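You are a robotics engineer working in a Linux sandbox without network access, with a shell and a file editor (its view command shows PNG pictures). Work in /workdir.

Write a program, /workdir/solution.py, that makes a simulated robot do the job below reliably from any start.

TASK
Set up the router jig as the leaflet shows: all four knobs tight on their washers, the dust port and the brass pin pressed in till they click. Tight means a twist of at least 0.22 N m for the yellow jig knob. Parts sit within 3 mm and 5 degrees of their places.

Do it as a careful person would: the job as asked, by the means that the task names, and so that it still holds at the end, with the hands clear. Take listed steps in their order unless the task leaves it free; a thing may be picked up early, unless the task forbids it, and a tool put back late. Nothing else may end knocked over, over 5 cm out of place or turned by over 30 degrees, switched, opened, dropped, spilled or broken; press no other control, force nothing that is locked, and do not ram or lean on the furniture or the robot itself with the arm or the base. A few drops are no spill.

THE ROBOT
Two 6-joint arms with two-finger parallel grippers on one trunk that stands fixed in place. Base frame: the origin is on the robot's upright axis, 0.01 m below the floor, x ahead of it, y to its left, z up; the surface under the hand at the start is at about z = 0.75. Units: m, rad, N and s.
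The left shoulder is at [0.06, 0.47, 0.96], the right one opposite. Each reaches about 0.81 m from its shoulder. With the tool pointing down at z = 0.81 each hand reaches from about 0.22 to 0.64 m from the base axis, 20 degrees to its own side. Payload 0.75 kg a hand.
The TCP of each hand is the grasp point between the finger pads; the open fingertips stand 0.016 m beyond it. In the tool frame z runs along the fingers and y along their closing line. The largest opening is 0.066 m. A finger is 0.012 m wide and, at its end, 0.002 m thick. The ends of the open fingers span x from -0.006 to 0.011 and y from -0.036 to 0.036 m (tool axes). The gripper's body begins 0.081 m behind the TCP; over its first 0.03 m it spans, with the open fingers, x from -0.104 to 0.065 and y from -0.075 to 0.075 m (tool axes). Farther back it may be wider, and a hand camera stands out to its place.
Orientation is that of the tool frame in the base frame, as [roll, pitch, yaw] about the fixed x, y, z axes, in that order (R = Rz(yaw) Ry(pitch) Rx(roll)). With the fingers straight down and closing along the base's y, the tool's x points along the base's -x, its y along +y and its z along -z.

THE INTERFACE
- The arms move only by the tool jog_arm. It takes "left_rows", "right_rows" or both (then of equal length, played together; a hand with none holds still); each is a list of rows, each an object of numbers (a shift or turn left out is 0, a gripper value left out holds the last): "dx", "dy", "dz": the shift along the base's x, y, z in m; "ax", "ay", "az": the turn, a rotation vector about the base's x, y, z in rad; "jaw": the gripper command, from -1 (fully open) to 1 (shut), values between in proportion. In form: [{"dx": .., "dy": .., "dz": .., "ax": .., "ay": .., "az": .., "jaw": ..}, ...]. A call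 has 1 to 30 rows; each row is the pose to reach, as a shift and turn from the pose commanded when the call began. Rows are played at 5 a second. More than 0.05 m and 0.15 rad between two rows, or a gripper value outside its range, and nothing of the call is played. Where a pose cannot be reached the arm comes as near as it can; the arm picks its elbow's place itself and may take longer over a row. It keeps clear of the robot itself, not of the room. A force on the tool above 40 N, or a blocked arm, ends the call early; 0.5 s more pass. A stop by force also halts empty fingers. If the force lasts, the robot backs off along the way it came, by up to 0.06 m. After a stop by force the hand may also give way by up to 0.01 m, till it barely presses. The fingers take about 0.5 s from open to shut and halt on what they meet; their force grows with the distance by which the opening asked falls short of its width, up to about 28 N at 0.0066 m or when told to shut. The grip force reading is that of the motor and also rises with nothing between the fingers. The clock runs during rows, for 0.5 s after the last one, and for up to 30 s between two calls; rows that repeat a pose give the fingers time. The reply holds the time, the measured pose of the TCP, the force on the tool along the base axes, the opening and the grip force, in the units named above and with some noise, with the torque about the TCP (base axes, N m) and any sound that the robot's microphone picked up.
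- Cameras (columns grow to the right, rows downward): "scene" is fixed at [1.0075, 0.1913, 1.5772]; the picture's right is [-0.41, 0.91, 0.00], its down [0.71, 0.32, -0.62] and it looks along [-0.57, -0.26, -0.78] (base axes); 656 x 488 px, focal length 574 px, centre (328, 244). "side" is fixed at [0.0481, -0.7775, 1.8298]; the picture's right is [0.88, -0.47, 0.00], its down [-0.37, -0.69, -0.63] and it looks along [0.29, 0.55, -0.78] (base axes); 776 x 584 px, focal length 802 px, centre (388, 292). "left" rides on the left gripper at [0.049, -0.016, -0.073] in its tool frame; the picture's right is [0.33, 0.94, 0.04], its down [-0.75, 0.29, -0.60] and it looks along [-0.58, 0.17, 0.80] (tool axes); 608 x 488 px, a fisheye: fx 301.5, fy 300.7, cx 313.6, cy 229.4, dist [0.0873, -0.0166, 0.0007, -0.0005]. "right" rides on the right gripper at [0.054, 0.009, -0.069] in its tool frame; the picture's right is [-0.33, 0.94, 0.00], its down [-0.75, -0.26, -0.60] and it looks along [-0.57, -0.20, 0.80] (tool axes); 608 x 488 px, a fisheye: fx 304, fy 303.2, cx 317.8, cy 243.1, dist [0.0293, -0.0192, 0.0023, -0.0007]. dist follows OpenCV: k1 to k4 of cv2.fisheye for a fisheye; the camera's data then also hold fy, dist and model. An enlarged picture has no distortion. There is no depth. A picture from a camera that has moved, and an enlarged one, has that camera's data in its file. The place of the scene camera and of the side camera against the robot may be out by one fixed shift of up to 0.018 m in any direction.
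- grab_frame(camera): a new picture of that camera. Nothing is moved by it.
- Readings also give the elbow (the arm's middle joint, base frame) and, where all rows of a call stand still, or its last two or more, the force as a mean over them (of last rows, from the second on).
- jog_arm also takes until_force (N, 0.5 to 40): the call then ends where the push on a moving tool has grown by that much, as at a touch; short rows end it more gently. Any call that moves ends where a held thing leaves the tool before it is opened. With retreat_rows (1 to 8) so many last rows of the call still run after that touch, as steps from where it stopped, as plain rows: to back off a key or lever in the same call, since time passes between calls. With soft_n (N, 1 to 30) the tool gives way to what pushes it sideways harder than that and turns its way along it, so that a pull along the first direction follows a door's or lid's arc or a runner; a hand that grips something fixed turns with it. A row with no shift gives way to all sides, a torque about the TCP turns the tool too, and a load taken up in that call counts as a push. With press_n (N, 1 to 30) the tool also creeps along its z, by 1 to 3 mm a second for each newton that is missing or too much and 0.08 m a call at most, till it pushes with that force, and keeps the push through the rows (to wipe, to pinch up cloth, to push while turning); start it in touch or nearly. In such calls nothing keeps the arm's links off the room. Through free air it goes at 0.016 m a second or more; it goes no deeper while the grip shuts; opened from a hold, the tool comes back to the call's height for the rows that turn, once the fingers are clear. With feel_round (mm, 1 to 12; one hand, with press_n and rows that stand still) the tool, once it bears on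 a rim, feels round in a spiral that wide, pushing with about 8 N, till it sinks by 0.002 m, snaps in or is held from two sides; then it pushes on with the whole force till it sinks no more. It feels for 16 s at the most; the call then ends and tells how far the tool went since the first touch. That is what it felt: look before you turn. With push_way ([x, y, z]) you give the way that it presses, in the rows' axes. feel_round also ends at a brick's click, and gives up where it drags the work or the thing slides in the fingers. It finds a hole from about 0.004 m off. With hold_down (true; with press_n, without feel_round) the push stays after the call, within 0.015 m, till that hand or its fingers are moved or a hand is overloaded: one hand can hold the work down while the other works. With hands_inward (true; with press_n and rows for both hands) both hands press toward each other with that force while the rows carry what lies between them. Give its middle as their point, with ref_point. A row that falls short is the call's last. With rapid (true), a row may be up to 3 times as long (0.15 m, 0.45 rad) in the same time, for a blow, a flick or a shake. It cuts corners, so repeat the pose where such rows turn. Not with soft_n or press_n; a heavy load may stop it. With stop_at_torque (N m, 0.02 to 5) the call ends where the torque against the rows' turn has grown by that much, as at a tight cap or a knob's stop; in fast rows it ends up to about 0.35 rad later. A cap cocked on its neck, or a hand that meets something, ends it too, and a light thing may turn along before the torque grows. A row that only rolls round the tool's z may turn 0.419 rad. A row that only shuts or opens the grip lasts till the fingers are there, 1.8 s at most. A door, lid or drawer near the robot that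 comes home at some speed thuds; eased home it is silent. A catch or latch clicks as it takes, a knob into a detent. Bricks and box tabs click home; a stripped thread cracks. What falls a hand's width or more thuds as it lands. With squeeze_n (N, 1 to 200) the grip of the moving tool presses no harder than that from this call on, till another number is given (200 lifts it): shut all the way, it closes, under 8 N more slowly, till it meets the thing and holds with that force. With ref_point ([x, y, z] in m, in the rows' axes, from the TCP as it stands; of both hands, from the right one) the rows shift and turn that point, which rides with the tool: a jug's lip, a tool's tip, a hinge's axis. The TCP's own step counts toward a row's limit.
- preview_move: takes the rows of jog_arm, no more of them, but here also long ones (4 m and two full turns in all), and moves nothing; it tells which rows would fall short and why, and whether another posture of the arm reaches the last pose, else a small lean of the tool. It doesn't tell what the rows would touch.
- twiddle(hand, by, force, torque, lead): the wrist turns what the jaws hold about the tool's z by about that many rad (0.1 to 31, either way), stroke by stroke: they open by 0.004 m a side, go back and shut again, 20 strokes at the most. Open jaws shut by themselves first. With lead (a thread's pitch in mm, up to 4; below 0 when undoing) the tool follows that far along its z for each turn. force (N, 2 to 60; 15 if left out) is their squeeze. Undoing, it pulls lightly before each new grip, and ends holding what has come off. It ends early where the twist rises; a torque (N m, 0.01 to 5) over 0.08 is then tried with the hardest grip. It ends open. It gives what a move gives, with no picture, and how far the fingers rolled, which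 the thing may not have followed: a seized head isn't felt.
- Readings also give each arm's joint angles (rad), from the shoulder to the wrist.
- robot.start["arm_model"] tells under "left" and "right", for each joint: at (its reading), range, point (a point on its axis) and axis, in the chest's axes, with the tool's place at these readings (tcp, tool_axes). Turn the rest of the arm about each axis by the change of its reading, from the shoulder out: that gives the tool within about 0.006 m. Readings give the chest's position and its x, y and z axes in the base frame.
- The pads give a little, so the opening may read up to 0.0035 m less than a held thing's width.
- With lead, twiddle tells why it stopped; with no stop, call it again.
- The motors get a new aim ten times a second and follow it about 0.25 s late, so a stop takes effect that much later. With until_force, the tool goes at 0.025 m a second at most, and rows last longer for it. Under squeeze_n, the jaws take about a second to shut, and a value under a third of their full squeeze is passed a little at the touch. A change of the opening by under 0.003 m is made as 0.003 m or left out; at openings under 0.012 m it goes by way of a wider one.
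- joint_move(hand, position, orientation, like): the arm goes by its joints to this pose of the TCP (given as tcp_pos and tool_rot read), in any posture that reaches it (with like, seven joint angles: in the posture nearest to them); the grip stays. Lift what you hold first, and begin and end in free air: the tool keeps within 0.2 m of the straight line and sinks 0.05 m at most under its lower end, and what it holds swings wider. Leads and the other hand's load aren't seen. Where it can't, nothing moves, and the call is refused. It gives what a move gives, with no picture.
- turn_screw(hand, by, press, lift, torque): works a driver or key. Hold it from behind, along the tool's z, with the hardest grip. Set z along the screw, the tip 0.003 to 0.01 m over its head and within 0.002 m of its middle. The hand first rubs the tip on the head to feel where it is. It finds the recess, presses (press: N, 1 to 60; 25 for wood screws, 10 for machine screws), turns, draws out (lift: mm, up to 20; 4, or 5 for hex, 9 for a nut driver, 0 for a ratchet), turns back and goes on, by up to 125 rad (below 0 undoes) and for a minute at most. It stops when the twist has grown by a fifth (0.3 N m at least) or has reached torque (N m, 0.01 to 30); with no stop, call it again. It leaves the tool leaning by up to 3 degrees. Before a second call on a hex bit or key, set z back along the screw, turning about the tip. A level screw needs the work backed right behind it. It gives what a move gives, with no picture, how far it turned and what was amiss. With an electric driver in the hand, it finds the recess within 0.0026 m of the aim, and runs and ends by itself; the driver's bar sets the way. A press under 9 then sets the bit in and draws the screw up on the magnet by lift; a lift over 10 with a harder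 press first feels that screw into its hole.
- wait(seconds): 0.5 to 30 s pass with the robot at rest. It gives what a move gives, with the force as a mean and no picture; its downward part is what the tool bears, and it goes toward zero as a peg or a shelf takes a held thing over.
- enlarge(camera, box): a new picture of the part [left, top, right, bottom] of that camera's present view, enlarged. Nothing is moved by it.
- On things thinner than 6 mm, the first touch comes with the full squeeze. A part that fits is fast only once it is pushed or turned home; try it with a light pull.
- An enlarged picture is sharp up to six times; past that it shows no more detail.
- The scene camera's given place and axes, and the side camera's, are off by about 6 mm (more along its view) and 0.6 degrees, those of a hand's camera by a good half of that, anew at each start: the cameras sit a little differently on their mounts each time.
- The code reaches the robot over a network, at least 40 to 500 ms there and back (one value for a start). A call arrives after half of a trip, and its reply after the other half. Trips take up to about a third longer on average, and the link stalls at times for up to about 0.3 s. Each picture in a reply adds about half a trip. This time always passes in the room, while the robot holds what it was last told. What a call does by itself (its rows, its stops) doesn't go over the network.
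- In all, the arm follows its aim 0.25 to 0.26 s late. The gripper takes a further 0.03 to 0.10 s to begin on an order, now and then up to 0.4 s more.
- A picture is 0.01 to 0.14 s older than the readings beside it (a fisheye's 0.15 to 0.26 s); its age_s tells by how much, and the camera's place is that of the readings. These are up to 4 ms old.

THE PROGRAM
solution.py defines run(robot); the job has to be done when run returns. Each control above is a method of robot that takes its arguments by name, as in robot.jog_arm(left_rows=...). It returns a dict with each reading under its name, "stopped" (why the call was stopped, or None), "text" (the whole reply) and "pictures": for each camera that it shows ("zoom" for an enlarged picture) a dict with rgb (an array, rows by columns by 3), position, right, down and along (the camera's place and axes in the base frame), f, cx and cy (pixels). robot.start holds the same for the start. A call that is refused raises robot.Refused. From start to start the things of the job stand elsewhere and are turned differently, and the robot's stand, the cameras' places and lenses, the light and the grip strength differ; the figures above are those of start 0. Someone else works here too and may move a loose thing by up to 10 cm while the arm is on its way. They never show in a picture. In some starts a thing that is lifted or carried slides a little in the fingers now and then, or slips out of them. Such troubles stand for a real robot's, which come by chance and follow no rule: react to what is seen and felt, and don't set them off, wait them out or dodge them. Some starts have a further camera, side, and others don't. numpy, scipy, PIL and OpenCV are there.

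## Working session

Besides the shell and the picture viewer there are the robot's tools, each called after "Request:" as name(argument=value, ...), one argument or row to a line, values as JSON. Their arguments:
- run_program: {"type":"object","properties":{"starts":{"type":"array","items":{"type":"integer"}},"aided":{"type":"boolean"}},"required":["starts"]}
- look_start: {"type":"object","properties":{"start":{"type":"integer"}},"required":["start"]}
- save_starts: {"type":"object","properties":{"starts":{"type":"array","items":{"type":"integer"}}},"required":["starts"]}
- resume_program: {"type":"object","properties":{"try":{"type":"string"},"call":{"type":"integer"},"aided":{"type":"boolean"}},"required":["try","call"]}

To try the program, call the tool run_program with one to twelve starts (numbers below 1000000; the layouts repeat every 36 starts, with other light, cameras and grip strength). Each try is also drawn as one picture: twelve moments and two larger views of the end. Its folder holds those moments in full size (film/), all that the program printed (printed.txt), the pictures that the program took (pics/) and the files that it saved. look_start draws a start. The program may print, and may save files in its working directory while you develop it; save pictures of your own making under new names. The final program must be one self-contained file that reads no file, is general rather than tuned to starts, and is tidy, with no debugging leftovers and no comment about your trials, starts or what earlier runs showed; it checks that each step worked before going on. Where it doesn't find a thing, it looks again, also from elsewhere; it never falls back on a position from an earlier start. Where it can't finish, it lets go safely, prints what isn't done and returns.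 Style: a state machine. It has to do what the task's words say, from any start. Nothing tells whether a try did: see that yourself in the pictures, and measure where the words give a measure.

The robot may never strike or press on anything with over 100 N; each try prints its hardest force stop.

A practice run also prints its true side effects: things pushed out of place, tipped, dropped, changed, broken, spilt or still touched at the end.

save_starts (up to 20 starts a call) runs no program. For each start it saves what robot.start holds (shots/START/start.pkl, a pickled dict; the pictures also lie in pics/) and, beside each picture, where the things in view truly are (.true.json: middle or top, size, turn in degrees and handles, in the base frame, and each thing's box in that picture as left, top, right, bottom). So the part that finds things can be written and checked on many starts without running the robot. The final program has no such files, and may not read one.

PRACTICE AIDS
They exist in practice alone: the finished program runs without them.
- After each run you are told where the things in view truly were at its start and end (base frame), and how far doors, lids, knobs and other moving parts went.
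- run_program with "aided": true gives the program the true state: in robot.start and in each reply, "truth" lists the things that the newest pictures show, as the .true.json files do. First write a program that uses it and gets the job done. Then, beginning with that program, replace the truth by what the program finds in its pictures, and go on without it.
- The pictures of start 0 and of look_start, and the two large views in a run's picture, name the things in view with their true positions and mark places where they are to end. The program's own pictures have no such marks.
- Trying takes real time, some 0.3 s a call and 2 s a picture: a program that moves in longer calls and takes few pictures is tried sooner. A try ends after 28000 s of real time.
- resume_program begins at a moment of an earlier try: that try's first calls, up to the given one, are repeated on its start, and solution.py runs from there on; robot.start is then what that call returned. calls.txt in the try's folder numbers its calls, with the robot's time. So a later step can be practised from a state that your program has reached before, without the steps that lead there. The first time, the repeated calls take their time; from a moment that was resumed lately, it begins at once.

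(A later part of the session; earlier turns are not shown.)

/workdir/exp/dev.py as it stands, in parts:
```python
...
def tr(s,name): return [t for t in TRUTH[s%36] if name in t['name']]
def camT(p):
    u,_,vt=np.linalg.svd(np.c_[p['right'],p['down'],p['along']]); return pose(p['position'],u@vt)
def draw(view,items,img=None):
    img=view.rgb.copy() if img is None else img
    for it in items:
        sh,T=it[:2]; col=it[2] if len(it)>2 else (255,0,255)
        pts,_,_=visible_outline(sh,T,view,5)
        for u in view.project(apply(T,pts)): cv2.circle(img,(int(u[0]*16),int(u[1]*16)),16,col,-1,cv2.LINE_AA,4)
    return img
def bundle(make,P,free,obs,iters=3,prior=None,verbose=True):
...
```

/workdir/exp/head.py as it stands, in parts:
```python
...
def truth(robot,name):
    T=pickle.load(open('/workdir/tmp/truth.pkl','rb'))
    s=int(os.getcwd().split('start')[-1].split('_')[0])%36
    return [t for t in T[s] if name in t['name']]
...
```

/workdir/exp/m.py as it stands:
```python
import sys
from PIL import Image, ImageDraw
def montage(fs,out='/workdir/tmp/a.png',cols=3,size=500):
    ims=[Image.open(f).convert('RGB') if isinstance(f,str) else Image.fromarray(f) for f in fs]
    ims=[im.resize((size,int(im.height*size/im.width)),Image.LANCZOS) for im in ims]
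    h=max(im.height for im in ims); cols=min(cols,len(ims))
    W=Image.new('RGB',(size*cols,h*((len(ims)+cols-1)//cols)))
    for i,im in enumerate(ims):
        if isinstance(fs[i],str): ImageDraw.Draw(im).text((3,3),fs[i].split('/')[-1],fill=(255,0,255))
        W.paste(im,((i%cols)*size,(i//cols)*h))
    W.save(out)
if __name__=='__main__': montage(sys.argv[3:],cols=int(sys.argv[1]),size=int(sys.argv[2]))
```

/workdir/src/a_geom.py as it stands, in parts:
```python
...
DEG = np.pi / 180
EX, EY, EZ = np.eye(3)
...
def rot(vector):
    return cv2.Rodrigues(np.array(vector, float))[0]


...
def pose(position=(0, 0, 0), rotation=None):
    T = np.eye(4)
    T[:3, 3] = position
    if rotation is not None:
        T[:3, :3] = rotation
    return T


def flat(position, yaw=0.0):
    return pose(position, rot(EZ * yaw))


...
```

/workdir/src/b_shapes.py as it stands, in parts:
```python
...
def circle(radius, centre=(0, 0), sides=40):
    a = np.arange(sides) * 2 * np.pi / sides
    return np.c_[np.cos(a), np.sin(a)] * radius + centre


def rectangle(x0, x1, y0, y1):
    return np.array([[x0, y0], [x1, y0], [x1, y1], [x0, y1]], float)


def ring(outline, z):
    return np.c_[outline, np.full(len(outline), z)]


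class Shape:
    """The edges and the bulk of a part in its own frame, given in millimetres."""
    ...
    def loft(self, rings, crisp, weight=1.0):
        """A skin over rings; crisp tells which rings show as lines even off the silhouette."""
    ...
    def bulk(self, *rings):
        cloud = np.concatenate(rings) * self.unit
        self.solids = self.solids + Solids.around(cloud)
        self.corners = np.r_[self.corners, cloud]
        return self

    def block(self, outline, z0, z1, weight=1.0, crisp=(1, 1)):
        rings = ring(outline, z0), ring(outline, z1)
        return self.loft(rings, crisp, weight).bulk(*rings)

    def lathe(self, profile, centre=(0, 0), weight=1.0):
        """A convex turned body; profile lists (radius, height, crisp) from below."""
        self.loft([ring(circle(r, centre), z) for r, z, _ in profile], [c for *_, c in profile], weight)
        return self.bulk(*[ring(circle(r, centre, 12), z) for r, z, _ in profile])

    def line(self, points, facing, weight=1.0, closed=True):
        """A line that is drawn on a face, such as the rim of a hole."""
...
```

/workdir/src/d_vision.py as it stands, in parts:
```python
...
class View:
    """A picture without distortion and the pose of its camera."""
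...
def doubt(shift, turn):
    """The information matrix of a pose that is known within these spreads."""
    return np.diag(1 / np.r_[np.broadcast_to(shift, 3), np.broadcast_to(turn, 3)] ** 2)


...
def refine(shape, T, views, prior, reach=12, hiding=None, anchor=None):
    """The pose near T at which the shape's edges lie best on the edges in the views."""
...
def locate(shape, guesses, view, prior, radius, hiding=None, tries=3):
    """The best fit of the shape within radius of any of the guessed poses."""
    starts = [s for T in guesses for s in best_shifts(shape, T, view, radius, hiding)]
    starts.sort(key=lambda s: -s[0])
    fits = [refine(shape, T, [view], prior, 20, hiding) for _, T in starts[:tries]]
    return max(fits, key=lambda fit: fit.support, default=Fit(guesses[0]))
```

```bash
cd /workdir && cat exp/fitbase.py exp/kin2.py exp/fitfinger.py exp/e2.py; python3 - <<'E'
import pickle
T=pickle.load(open('tmp/truth.pkl','rb'))
for t in T[0]: print(t)
E
```

```text
exec(open('/workdir/exp/dev.py').read())
P0=dict(W=80,H=22,hx=0,hy=30,hr=15,px=-132,py=4,pr=4.5,fx=111,fy=54,fh=65,c1=89.5,c2=-51.5,cy=-39.3,ch=39,dd=42,dh=10,sr=4,ch1=1,dr=4)
def mk(P,s=1):
    sh=Shape(s).block(rectangle(-150,150,-P['W'],P['W']),-P['H'],0)
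    sh.line(ring(circle(P['hr'],(P['hx'],P['hy'])),0),EZ).line(ring(circle(P['pr'],(P['px'],P['py'])),0),EZ)
    r=P['sr']
    for c,h,r in (((P['fx'],P['fy']),P['fh'],r),((-P['fx'],P['fy']),P['fh'],r),((P['c1'],P['cy']),P['ch'],r),((P['c2'],P['cy']),P['ch'],r),((P['c1']-P['dd'],P['cy']),P['dh'],P['dr']),((P['c2']-P['dd'],P['cy']),P['dh'],P['dr'])):
        sh.lathe([(r,0,None),(r,h-P['ch1'],0),(r-P['ch1'],h,0)],c)
    return sh
out={}
for s in (0,11):
    L=pickle.load(open(f'runs/005_start{s}/log.pkl','rb')); b=tr(s,'base')[0]; sc=b['size'][0]/.3
    T0=flat([*b['centre'][:2],b['foot_top_z'][0]+.022*sc],b['yaw']*DEG)
    P=dict(P0); obs=[];ims=[];t=time.time()
    for l in L[:32]:
        v=View(l['pic'],camT(l['pic'])); f=locate(mk(P,sc),[T0],v,doubt(.02,.1),.03); f=refine(mk(P,sc),f.T,[v],doubt(.02,.1),20)
        obs.append([v,f.T]); ims.append(draw(v,[(mk(P,sc),f.T)]))
    print(time.time()-t)
    montage(ims,cols=8,size=240,out=f'tmp/a{s}.png')
    good=[o for o in obs if refine(mk(P,sc),o[1],[o[0]],doubt(.02,.1),4).support>.35]
    bundle(lambda P:mk(P,sc),P,list(P),good,6)
    out[s]=[(L[i],refine(mk(P,sc),o[1],[o[0]],doubt(.02,.1),12),T0) for i,o in enumerate(obs)]

pickle.dump({s:[({k:v for k,v in l.items() if k!='pic'},camT(l['pic']),f.T,f.support,f.information,T0) for l,f,T0 in o] for s,o in out.items()},open('tmp/basefits.pkl','wb'))
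exec(open('/workdir/exp/dev.py').read())
D=pickle.load(open('tmp/basefits.pkl','rb'))
for s in D:
  for h in ('right','left'):
    ch=Chain([.06,.47 if h=='left' else -.47,.96]); rows=[d for d in D[s] if d[0]['hand']==h and d[3]>.6]
    O=[]
    for l,Tc,Tb,sup,H,T0 in rows:
        q=np.delete(np.array(l['read'][h+'_joint angles']),2); Tr=pose(l['read'][h+'_tcp_pos'],Rotation.from_euler('xyz',l['read'][h+'_tool_rot']).as_matrix())
        q2=ch.joints(Tr,q); lg=ch.joints(pose(l['cp'],l['cR']),q)-q2
        O.append((q,q2,inv(Tr)@Tc,inv(Tc)@Tb,lg))
    M=O[0][2]; 
    if s==0: print('mount spread',np.std([step_between(M,o[2]) for o in O],0)*1e3)
    for name,mask,useq in (('off',[0,0,0],0),('off+grav',[1,0,0],0),('off+grav q2',[1,0,0],1),('off+grav+lag',[1,1,0],0),('off+grav+lag+gain',[1,1,1],0)):
        def res(x):
            r=[]
            B=moved(T0,np.r_[x[12:15],0,0,x[15]])
            for q,q2,Mi,CB,lg in O:
                q=q2 if useq else q
                ld=ch.loads(q); g=ld[2]+np.r_[0,ld[0][1]*.5,0,0,0,0]
                T=ch.tool(q+x[:6]+mask[0]*x[17:23]*g+mask[1]*x[23:29]*np.tanh(lg/.005)+mask[2]*x[29:35]*(q-O[0][0]))
                CB=pose(CB[:3,3]*(1+x[16]),CB[:3,:3])
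                Tm=B@inv(CB)@inv(moved(Mi if useq else M,x[6:12]))
                e=step_between(T,Tm); r.append(e/np.r_[[.0005]*3,[.002]*3])
            return np.r_[np.ravel(r),x[:6]/.05,x[6:9]/.003,x[9:12]/.006,x[12:15]/.0005,x[15]/.006,x[16]/.002,x[17:23]/.3,x[23:29]/.01,x[29:35]/.02]
        o=least_squares(res,np.zeros(35)); x=o.x; r=o.fun[:6*len(O)].reshape(-1,6)*[.5,.5,.5,2,2,2]
        print(s,h,name,'rms',r.std(0),'\n    off',(x[:6]*1e3).round(),'mount',(x[6:12]*1e3).round(1),'grav',(x[17:23]*1e3).round() if mask[0] else '','lag',(x[23:29]*1e3).round(1) if mask[1] else '',(x[29:]*1e3).round(1) if mask[2] else '')
exec(open('/workdir/exp/dev.py').read())
MOUNT={(0,'right'):[6.7,-1.6,-3,-1.1,2.8,.8],(0,'left'):[1.6,-1.7,-3.8,4,-3.4,0],(11,'right'):[2.3,-5.5,-2.9,.5,-.4,.7],(11,'left'):[.7,-2.2,-3.3,3.4,0,0]}
P=dict(zt=16,xa=-2.5,xb=7.5,t0=2,xa2=-13,xb2=19,t1=16,y0=0,y1=0)
def mk(P,w):
    sh=Shape(1)
    for sg in(1,-1):
        r=[ring(rectangle(P['xa2'],P['xb2'],*sorted([sg*(w/2+P['y1']),sg*(w/2+P['t1'])])),-20),ring(rectangle(P['xa'],P['xb'],*sorted([sg*(w/2+P['y0']),sg*(w/2+P['t0'])])),P['zt'])]
        sh.loft(r,[None,0]).bulk(*r)
    return sh
obs=[]
for s in (0,11,20,9):
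    L=pickle.load(open(f'runs/006_start{s}/log.pkl','rb'))
    for h in('left','right'):
        ls=[l for l in L if l['hand']==h]; Ms=[inv(pose(l['read'][h+'_tcp_pos'],Rotation.from_euler('xyz',l['read'][h+'_tool_rot']).as_matrix()))@camT(l['pic']) for l in ls]
        M=moved(Ms[0],np.mean([step_between(Ms[0],m) for m in Ms],0))
        if (s,h) in MOUNT: M=moved(M,np.array(MOUNT[s,h])*1e-3)
        obs.append([(s,h),[(View(l['pic'],M),l['read'][h+'_grip_width']*1e3) for l in (ls[0],ls[1],ls[2])],np.eye(4)])
for o in obs:
    o[2]=locate(mk(P,66),[np.eye(4)],o[1][0][0],doubt(.003,.005),.008).T
free=list(P)
for it in range(14):
    k=len(free);N=k+6*len(obs);H=np.eye(N)*1e-9;g=np.zeros(N);H[:k,:k]+=np.eye(k)*1;rms=[]
    reach=max(5,30-it*4)
    for i,o in enumerate(obs):
        T=o[2];sl=slice(k+6*i,k+6*i+6); pr=doubt(.0005 if o[0] in MOUNT else .005,.003)*30
        H[sl,sl]+=pr;g[sl]+=pr@step_between(T,np.eye(4))
        for v,w_ in o[1]:
            sh=mk(P,w_);alt=[mk({**P,n:P[n]+.02},w_) for n in free]
            pts,d,w=visible_outline(sh,T,v,3)
            a,bb=sh.edges[:,:3],sh.edges[:,3:6]; ab=bb-a
            t=np.clip(((pts[:,None]-a)*ab).sum(2)/((ab*ab).sum(1)+1e-18),0,1); e=np.linalg.norm(pts[:,None]-a-t[...,None]*ab,axis=2).argmin(1); t=t[np.arange(len(e)),e]
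            W=apply(T,pts);px=v.project(W);nn=v.normals(W,d@T[:3,:3].T)
            off,st=edges_near(v,px,nn,reach,1.0); vo=st*np.exp(-.5*(off/reach*2.5)**2); j=vo.argmax(1); r=off[np.arange(len(j)),j]; w=vo.max(1)
            J=np.zeros((len(pts),N));J[:,sl]=v.slopes(W,nn,T[:3,3])
            J[:,:k]=np.array([((v.project(apply(T,s2.edges[e,:3]*(1-t[:,None])+s2.edges[e,3:6]*t[:,None]))-px)*nn).sum(1)/0.02 for s2 in alt]).T
            H+=J.T@(J*w[:,None]);g+=J.T@(w*r);rms.append((np.sqrt((w*r*r).sum()/w.sum()),w.mean()))
    x=np.linalg.solve(H,g)
    for n,dx in zip(free,x): P[n]+=dx
    for i,o in enumerate(obs): o[2]=moved(o[2],x[k+6*i:k+6*i+6])
print(np.mean(rms,0),{n:round(float(v),2) for n,v in P.items()})
for o in obs: print(o[0],step_between(np.eye(4),o[2])*1e3)
montage([draw(v,[(mk(P,w),o[2])]) for o in obs[:4:3] for v,w in o[1]],cols=3,size=450)
def run(robot):
    L=A(robot,'left');R=A(robot,'right')
    rng=np.random.default_rng(1)
    b=truth(robot,'base')[0]; c=np.array(b['centre'])
    for a,o,sg in((R,L,-1),(L,R,1)):
        o.go([0.25,-sg*0.4,1.0],DOWN)
        n=0
        while n<16:
            yaw=-sg*rng.uniform(-40,120); lean=rng.uniform(-15,30); h=rng.uniform(0.12,0.25)
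            Rt=ori(yaw,lean,yaw+rng.uniform(-50,50))
            d=Rt@np.array([-0.1,0,1]); p=c+[0,sg*0.05,0]-d/abs(d[2])*h+np.r_[rng.uniform(-.04,.04,2),0]
            if reach(a,p,Rt)>0.59: continue
            a.go(p,Rt,hold=2); shot_at(a,corners(b),tag='base'); n+=1
    # close-ups
    for a,nm,k in((L,'pin',0),(L,'port',0),(L,'comb',1),(R,'knob',2),(R,'washer',3)):
        if a is R: L.go([0.25,0.4,1.0],DOWN)
        t=truth(robot,nm)[k]; c=np.array(t['centre'])
        a.go([a.cp[0],a.cp[1],0.95])
        for yaw,lean,h in((0,0,0.06),(60,0,0.06),(-60,0,0.06),(0,30,0.06),(-70,30,0.06),(70,25,0.06)):
            if a is L: yaw-=20
            Rt=ori(yaw,lean); d=Rt@np.array([0.1 if lean==0 else -0.1,0,1]); p=c-d/abs(d[2])*(h+(0.03 if nm=='comb' else 0))
            if reach(a,p,Rt)>0.59: continue
            a.go(p,Rt,hold=2); shot_at(a,corners(t,0.004),tag=nm,pad=20)
    t=truth(robot,'fence')[0]; c=np.array(t['centre'])
    R.go([R.cp[0],R.cp[1],0.95])
    for yaw,lean,h in((0,0,0.2),(60,10,0.15),(0,30,0.15),(100,25,0.15),(150,20,0.15)):
        Rt=ori(yaw,lean); d=Rt@np.array([-0.1,0,1]); p=c-d/abs(d[2])*h
        if reach(R,p,Rt)>0.59: continue
        R.go(p,Rt,hold=2); shot_at(R,corners(t,0.004),tag='fence')
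    save()
    # push the base
    c=np.array(b['centre']);y=np.radians(b['yaw']);u=np.array([np.cos(y),np.sin(y),0]);u*=np.sign(u[1])
    p=c-u*0.165;p[2]=0.92
    R.go(p,ori(90),jaw=1); p[2]=b['foot_top_z'][0]+0.03
    R.go(p,hold=2);print(R.err(),R.F)
    for i in range(5): R.go(p+u*0.02*(i+1),step=0.005);print(R.err(),R.F,R.last['text'].count('sound'))
    R.go(R.cp+[0,-0.01,0.15])
{'name': 'router jig base', 'centre': [0.492, -0.027, 0.799], 'size': [0.281, 0.15, 0.081], 'yaw': -95.0, 'tilt': 0, 'foot_top_z': [0.759, 0.839], 'box': [43, 47, 266, 244]}
{'name': 'beech jig fence', 'centre': [0.345, 0.025, 0.778], 'size': [0.271, 0.032, 0.037], 'yaw': -88.0, 'tilt': 0, 'foot_top_z': [0.759, 0.796], 'box': [62, -4, 321, 130]}
{'name': 'red feather comb', 'centre': [0.602, 0.259, 0.767], 'size': [0.081, 0.051, 0.017], 'yaw': -141.0, 'tilt': 0, 'foot_top_z': [0.759, 0.776], 'box': [299, 240, 342, 285]}
{'name': 'red feather comb', 'centre': [0.409, 0.227, 0.767], 'size': [0.081, 0.051, 0.017], 'yaw': 50.0, 'tilt': 0, 'foot_top_z': [0.759, 0.776], 'box': [316, 119, 377, 192]}
{'name': 'thick nylon washer', 'centre': [0.568, -0.207, 0.763], 'size': [0.026, 0.026, 0.008], 'yaw': -71.0, 'tilt': 0, 'foot_top_z': [0.759, 0.767]}
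{'name': 'thick nylon washer', 'centre': [0.255, -0.225, 0.754], 'size': [0.026, 0.026, 0.008], 'yaw': -123.0, 'tilt': 0, 'foot_top_z': [0.75, 0.758], 'box': [24, -62, 64, -21]}
{'name': 'thick nylon washer', 'centre': [0.634, -0.077, 0.754], 'size': [0.026, 0.026, 0.008], 'yaw': 143.0, 'tilt': 0, 'foot_top_z': [0.75, 0.758]}
{'name': 'thick nylon washer', 'centre': [0.322, -0.361, 0.763], 'size': [0.026, 0.026, 0.008], 'yaw': 116.0, 'tilt': 0, 'foot_top_z': [0.759, 0.767]}
{'name': 'yellow jig knob', 'centre': [0.514, -0.353, 0.77], 'size': [0.039, 0.034, 0.022], 'yaw': -177.0, 'tilt': 0, 'foot_top_z': [0.759, 0.78], 'box': [-28, 111, -2, 143]}
{'name': 'yellow jig knob', 'centre': [0.597, -0.388, 0.76], 'size': [0.039, 0.034, 0.022], 'yaw': 30.0, 'tilt': 0, 'foot_top_z': [0.75, 0.771], 'box': [-22, 150, -7, 166]}
{'name': 'yellow jig knob', 'centre': [0.384, -0.254, 0.77], 'size': [0.039, 0.034, 0.022], 'yaw': -170.0, 'tilt': 0, 'foot_top_z': [0.759, 0.78], 'box': [-5, 31, 35, 78]}
{'name': 'yellow jig knob', 'centre': [0.461, -0.231, 0.77], 'size': [0.039, 0.034, 0.022], 'yaw': 97.0, 'tilt': 0, 'foot_top_z': [0.759, 0.78], 'box': [15, 90, 45, 127]}
{'name': 'dust port', 'centre': [0.493, 0.358, 0.772], 'size': [0.029, 0.029, 0.041], 'yaw': 10.0, 'tilt': 96, 'foot_top_z': [0.751, 0.792], 'box': [392, 225, 402, 243]}
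{'name': 'brass starting pin', 'centre': [0.313, 0.233, 0.765], 'size': [0.013, 0.013, 0.04], 'yaw': 108.0, 'tilt': 90, 'foot_top_z': [0.757, 0.773], 'box': [379, 69, 397, 107]}
{'name': 'router jig parts board', 'centre': [0.441, -0.023, 0.76], 'size': [0.786, 0.309, 0.021], 'yaw': -95.0, 'tilt': 0, 'foot_top_z': [0.75, 0.77], 'box': [-57, -107, 484, 277]}
```

View /workdir/start0/pics/000_scene.png

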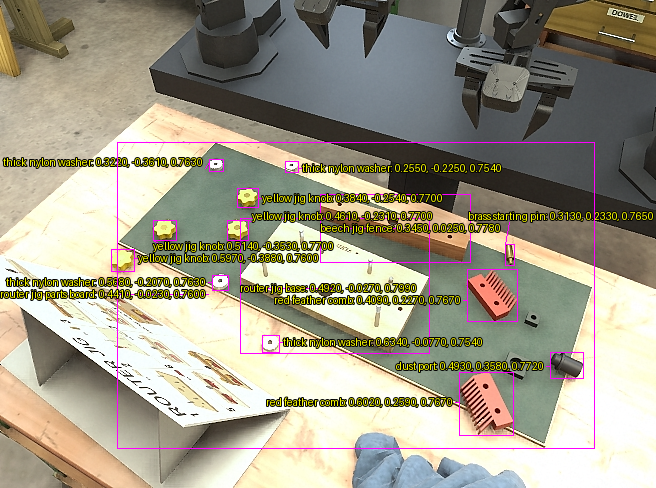

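View /workdir/start0/pics/000_side.png

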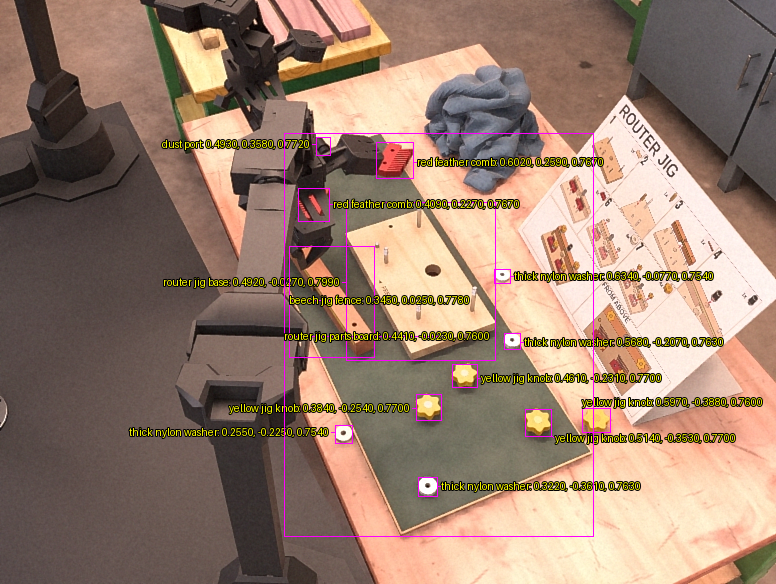

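```bash
cd /workdir && cat > /tmp/v.py <<'E'
exec(open('/workdir/exp/dev.py').read())
for s in (0,11):
    L=pickle.load(open(f'runs/005_start{s}/log.pkl','rb'))
    print([(i,l['tag']) for i,l in enumerate(L) if i>=32])
    montage([l['pic']['rgb'] for l in L[32:]],cols=8,size=240,out=f'tmp/a{s}.png')
E
python3 /tmp/v.py
```

```text
[(32, 'pin'), (33, 'pin'), (34, 'pin'), (35, 'pin'), (36, 'pin'), (37, 'pin'), (38, 'port'), (39, 'port'), (40, 'port'), (41, 'port'), (42, 'port'), (43, 'port'), (44, 'comb'), (45, 'comb'), (46, 'comb'), (47, 'comb'), (48, 'comb'), (49, 'comb'), (50, 'knob'), (51, 'knob'), (52, 'knob'), (53, 'knob'), (54, 'knob'), (55, 'knob'), (56, 'washer'), (57, 'washer'), (58, 'washer'), (59, 'washer'), (60, 'washer'), (61, 'washer'), (62, 'fence'), (63, 'fence'), (64, 'fence')]
[(32, 'pin'), (33, 'pin'), (34, 'pin'), (35, 'pin'), (36, 'pin'), (37, 'pin'), (38, 'port'), (39, 'port'), (40, 'port'), (41, 'port'), (42, 'port'), (43, 'port'), (44, 'comb'), (45, 'comb'), (46, 'comb'), (47, 'comb'), (48, 'comb'), (49, 'comb'), (50, 'knob'), (51, 'knob'), (52, 'knob'), (53, 'knob'), (54, 'knob'), (55, 'knob'), (56, 'washer'), (57, 'washer'), (58, 'fence'), (59, 'fence'), (60, 'fence'), (61, 'fence')]
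```

View /workdir/tmp/a0.png

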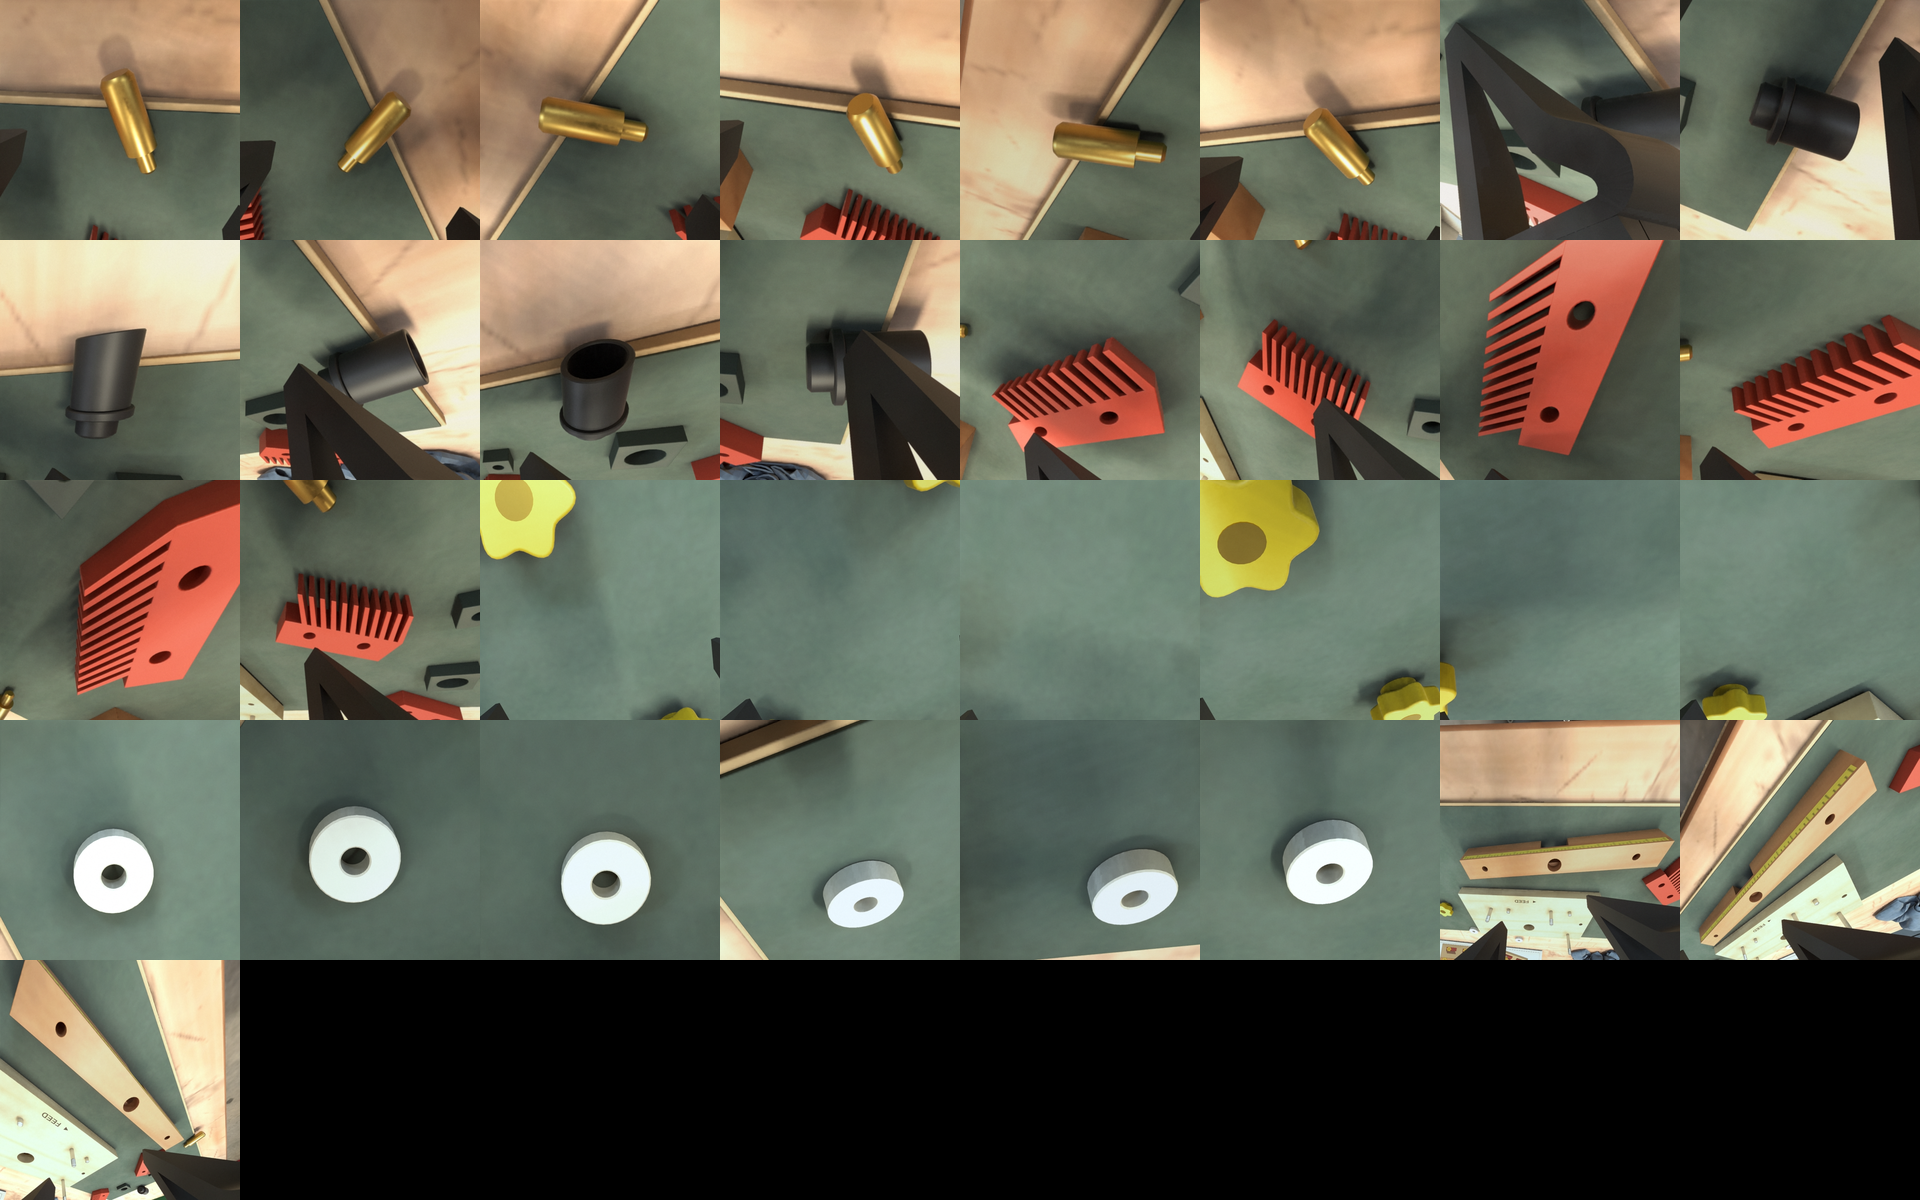

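View /workdir/tmp/a11.png

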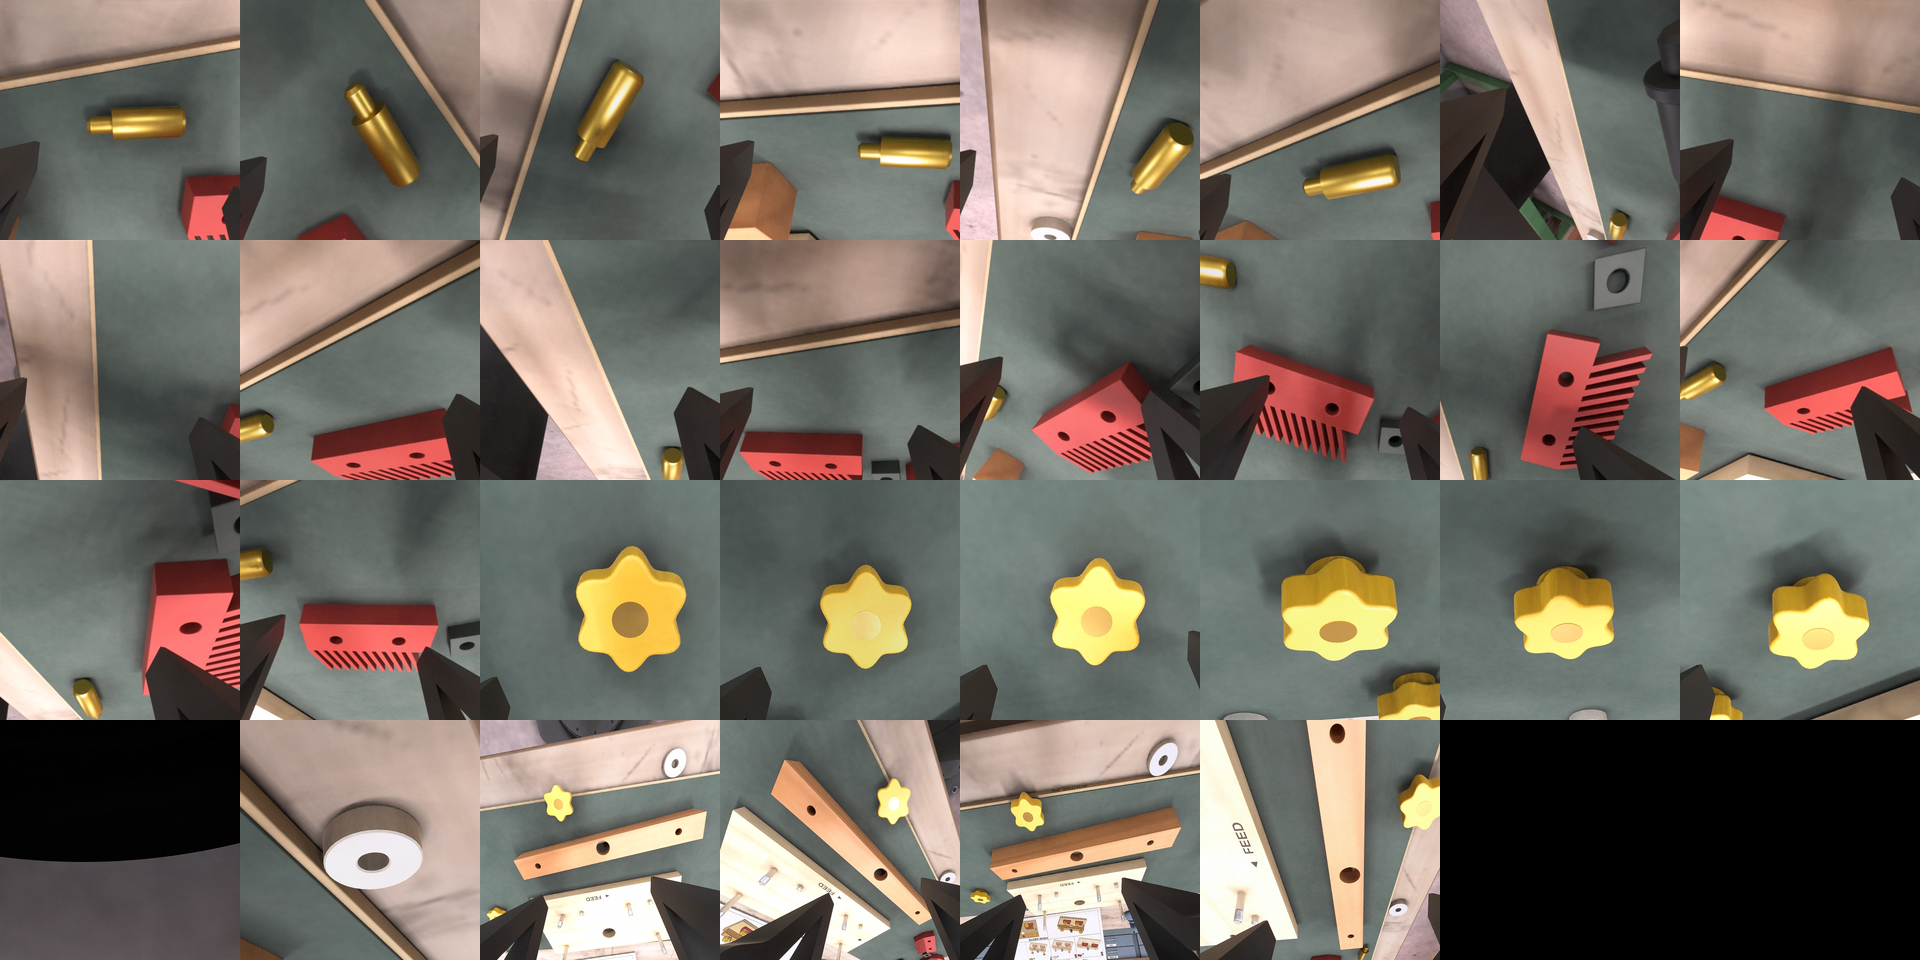

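```bash
cd /workdir && cat > /tmp/v.py <<'E'
exec(open('/workdir/exp/dev.py').read())
L=pickle.load(open(f'runs/005_start0/log.pkl','rb'));M=pickle.load(open(f'runs/005_start11/log.pkl','rb'))
g=lambda im:(255*(im/255.)**.55).astype(np.uint8)
montage([g(L[39]['pic']['rgb']),g(L[40]['pic']['rgb']),L[46]['pic']['rgb'],L[44]['pic']['rgb'],M[46]['pic']['rgb'],L[62]['pic']['rgb']],cols=3,size=608)
E
python3 /tmp/v.py
```

```text
(no output)
```

View /workdir/tmp/a.png

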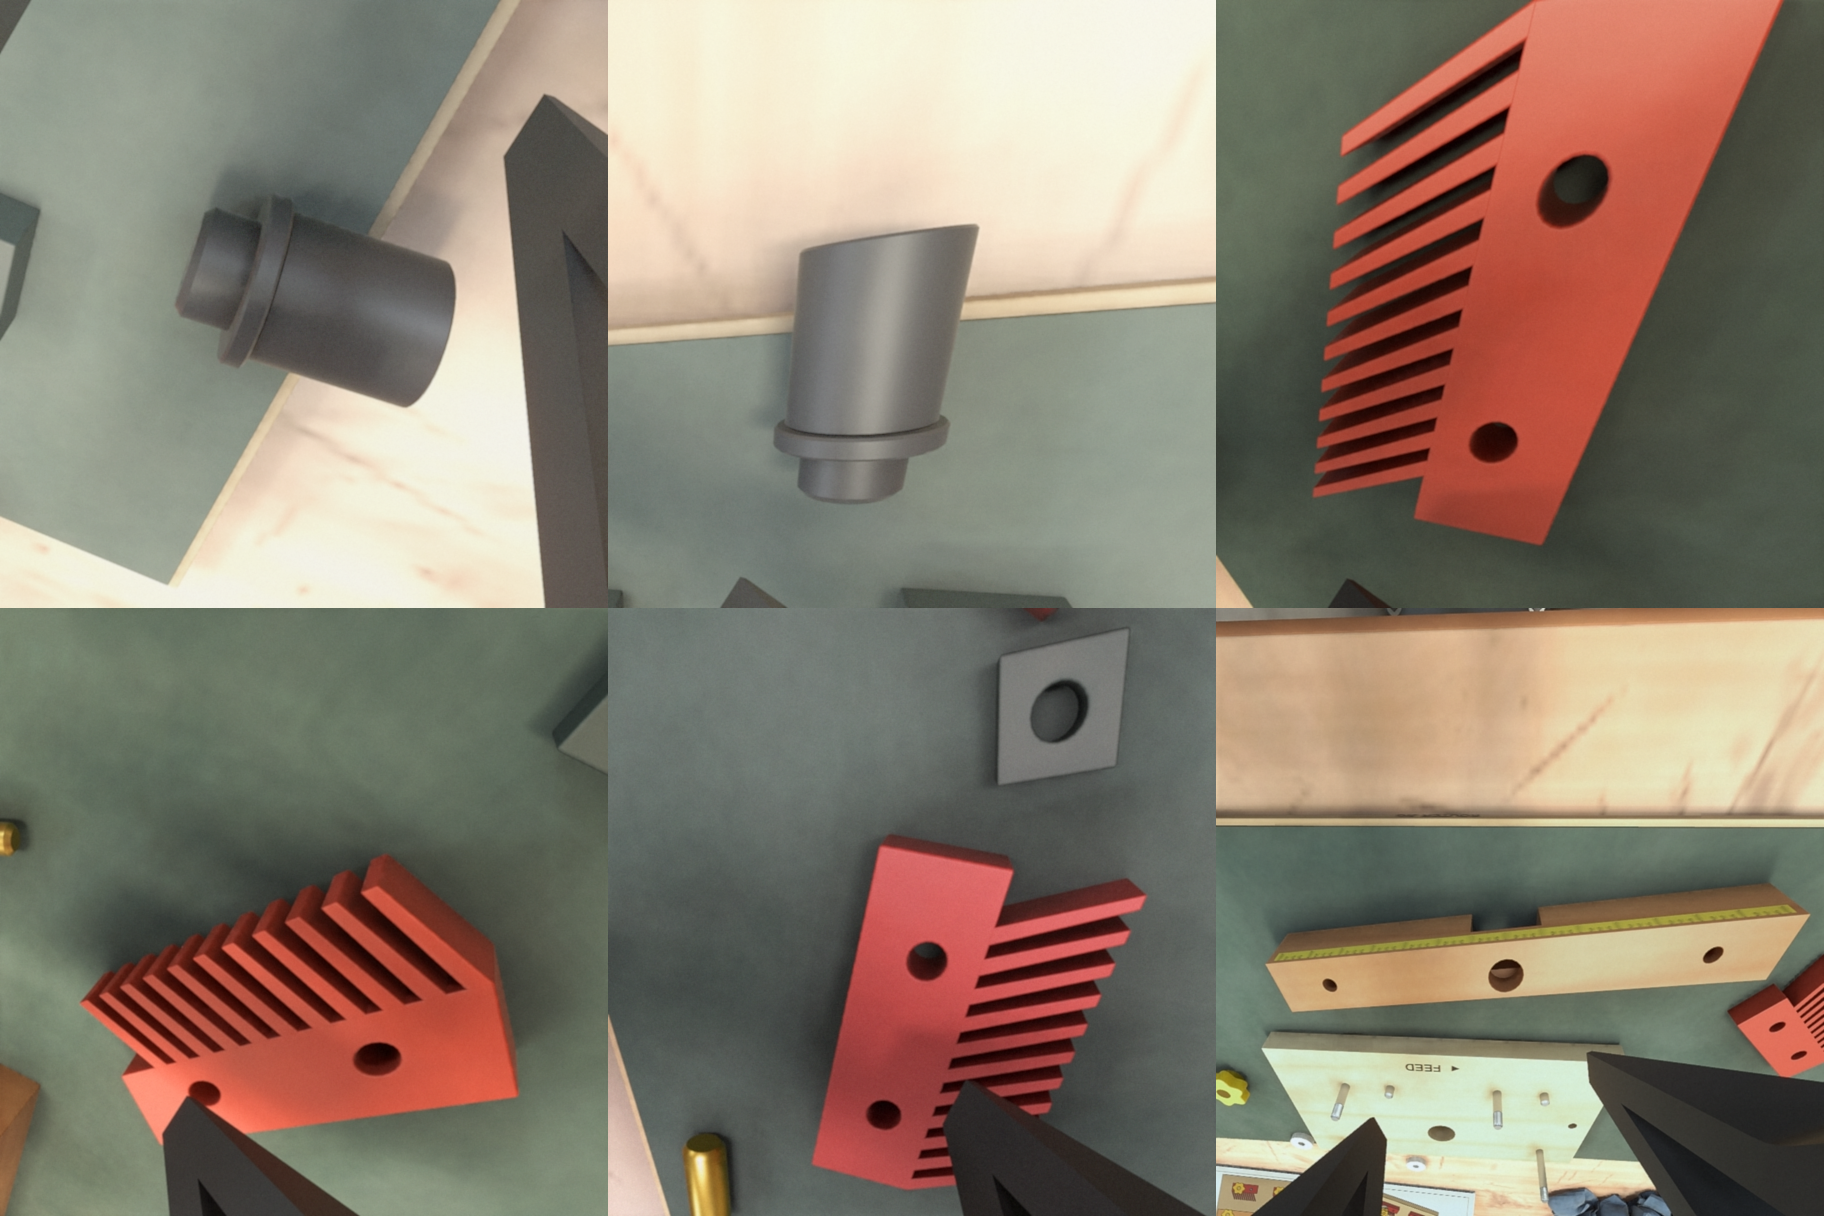

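```bash
cd /workdir && cat > exp/fitparts.py <<'E'
exec(open('/workdir/exp/dev.py').read())
LOGS={s:pickle.load(open(f'runs/005_start{s}/log.pkl','rb')) for s in (0,11)}
SC={s:tr(s,'base')[0]['size'][0]/.3 for s in LOGS}
def views(s,tag): return [View(l['pic'],camT(l['pic'])) for l in LOGS[s] if l['tag']==tag]
def mkcomb(P,s):
    H=P['H'];sh=Shape(s).block(rectangle(P['x0'],P['x1'],P['y0'],P['y1']),0,H)
    for x,r in((0,P['r']),(-42,P['r2'])): sh.line(ring(circle(r,(x,P['hy'])),H),EZ)
    d=np.array([-np.sin(P['a']*DEG),np.cos(P['a']*DEG)]);n=np.array([d[1],-d[0]])
    for k in range(11):
        c=np.array([P['t0']-k*P['p'],P['y1']]); w=P['w']/2
        sh.block(np.array([c-[w/d[1],0],c+[w/d[1],0],c+d*P['L']+n*w,c+d*P['L']-n*w]),0,H,weight=.5)
    return sh
def mkwasher(P,s):
    R,H,c=P['R'],P['H'],P['c']
    return Shape(s).lathe([(R-c,0,0),(R,c,0),(R,H-c,0),(R-c,H,1)]).line(ring(circle(P['r']),H),EZ)
def star(P):
    a=np.arange(72)*2*np.pi/72; r=P['R']+P['A']*np.cos(6*a)+P['B']*np.cos(12*a)
    return np.c_[np.cos(a),np.sin(a)]*r[:,None]
def mkknob(P,s):
    sh=Shape(s).lathe([(P['hub'],0,0),(P['hub'],P['z0'],None)])
    o=star(P);oi=star({**P,'R':P['R']-P['c']})
    sh.loft([ring(oi,P['z0']),ring(o,P['z0']+P['c']),ring(o,P['H']-P['c']),ring(oi,P['H'])],[0,0,0,.5])
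    sh.bulk(ring(circle(P['R']-P['A'],sides=12),P['z0']),ring(circle(P['R']-P['A'],sides=12),P['H']))
    for k in range(6):
        part=np.r_[np.roll(o,4-12*k,0)[:9:2],[[0,0]]]; sh.bulk(ring(part,P['z0']),ring(part,P['H']))
    return sh.line(ring(circle(P['cap']),P['H']),EZ)
def mkpin(P,s):
    return Shape(s).lathe([(P['r']-P['c'],-P['t'],0),(P['r'],P['c']-P['t'],0),(P['r'],0,None)]).lathe([(P['R'],0,.5),(P['R'],P['H']-P['c2'],0),(P['R']-P['c2']*.3,P['H']-P['c2']*.3,0),(P['R']-P['c2'],P['H'],0)])
def mkport(P,s):
    sh=Shape(s).lathe([(P['r']-P['c'],-P['t'],0),(P['r'],P['c']-P['t'],0),(P['r'],0,None)]).lathe([(P['F'],0,.3),(P['F'],P['f'],.3)]).lathe([(P['R'],P['f'],None),(P['R2'],P['H'],.3)])
    return sh.line(ring(circle(P['ri']),P['H']),EZ,.3)
def mkfence(P,s):
    sh=Shape(s).block(rectangle(-P['L'],P['L'],P['y0'],P['y1']),0,P['H'])
    for x in(-110,110): sh.line(ring(circle(P['r'],(x,0)),P['H']),EZ)
    sh.line(ring(circle(P['R'],(0,P['my'])),P['H']),EZ)
    return sh.line([[-P['n'],P['y0'],0],[-P['n'],P['y0'],P['nh']],[P['n'],P['y0'],P['nh']],[P['n'],P['y0'],0]],-EY,closed=False)
def fit(mk,P,s,tag,guesses,skip=(),fixed=(),radius=.035,thr=.3):
    obs=[];ims=[]
    for i,v in enumerate(views(s,tag)):
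        if i in skip: continue
        sh=mk(P,SC[s]); f=locate(sh,guesses,v,doubt(.02,.1),radius,tries=6); f=refine(sh,f.T,[v],doubt(.02,.1),20); obs.append([v,f.T,None,f.support])
    good=[o for o in obs if o[3]>thr]; print(tag,s,np.round([o[3] for o in obs],2))
    bundle(lambda P:mk(P,SC[s]),P,[k for k in P if k not in fixed],good,8)
    return [draw(o[0],[(mk(P,SC[s]),o[1])]) for o in obs]
if __name__=='__main__':
    ims=[]
    t=tr(0,'washer')[3]; ims+=fit(mkwasher,dict(R=14,H=9,c=.5,r=4.5),0,'washer',[flat([*t['centre'][:2],.759])],fixed=['R'])[:3]
    t=tr(11,'knob')[2]; ims+=fit(mkknob,dict(R=18.3,A=2.7,B=0,z0=10,H=23,c=1,hub=10,cap=6.5),11,'knob',[flat([*t['centre'][:2],t['foot_top_z'][0]],t['yaw']*DEG+k*15*DEG) for k in range(4)],fixed=['R'])[3:]
    for s in (0,11):
        t=tr(s,'pin')[0]; G=[pose(t['centre'],rot(EZ*(t['yaw']+k*30)*DEG)@rot(EY*np.pi/2))@pose([0,0,-.01]) for k in range(12)]
        ims+=fit(mkpin,dict(r=4,c=1,t=11,R=7,H=32,c2=2),s,'pin',G,fixed=['R'])[:2]
    t=tr(0,'port')[0]; G=[pose(t['centre'],rot(EZ*(t['yaw']+k*30)*DEG)@rot(EY*np.pi/2))@pose([0,0,-.012]) for k in range(12)]
    ims+=fit(mkport,dict(r=9.5,c=1,t=10,F=15.5,f=4,R=13.5,R2=13.5,H=34,ri=11.5),0,'port',G,skip=(0,3,5),fixed=['F'],thr=.1)
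    montage(ims,cols=5,size=380)
E
python3 exp/fitparts.py; python3 - <<'E'
import pickle,numpy as np
T=pickle.load(open('/workdir/tmp/truth.pkl','rb'))
import collections
D=collections.defaultdict(list)
for s,ts in T.items():
    sc=np.mean([t['size'][0]/.3 for t in ts if 'base' in t['name']])
    for t in ts: D[t['name']].append(np.array(t['size'])/sc*1e3)
for k,v in D.items(): print(k,np.mean(v,0).round(2),np.std(v,0).round(2))
E
```

```text
washer 0 [0.73 0.73 0.72 0.77 0.73 0.72]
[0.38 0.93] H=8.64(0.02) c=0.00(0.01) r=4.42(0.01)
knob 11 [0.64 0.56 0.63 0.62 0.67 0.68]
[0.61 0.78] A=2.53(0.01) B=0.03(0.01) z0=9.30(0.05) H=22.17(0.05) c=0.20(0.02) hub=10.78(0.04) cap=6.48(0.01)
pin 0 [0.75 0.66 0.77 0.86 0.78 0.84]
[0.6  0.79] r=3.90(0.02) c=1.29(0.08) t=10.98(0.08) H=32.79(0.07) c2=2.72(0.09)
pin 11 [0.38 0.28 0.83 0.64 0.4  0.4 ]
[0.74 0.56] r=3.72(0.03) c=0.41(0.22) t=10.21(0.15) H=32.37(0.11) c2=2.91(0.12)
port 0 [0.74 0.81 0.73]
[0.57 0.83] r=9.92(0.03) c=1.19(0.09) t=10.13(0.06) f=3.63(0.04) R=13.44(0.03) R2=13.54(0.03) H=33.90(0.07) ri=10.91(0.05)Traceback (most recent call last):
  File "<stdin>", line 7, in <module>
KeyError: 'size'
```

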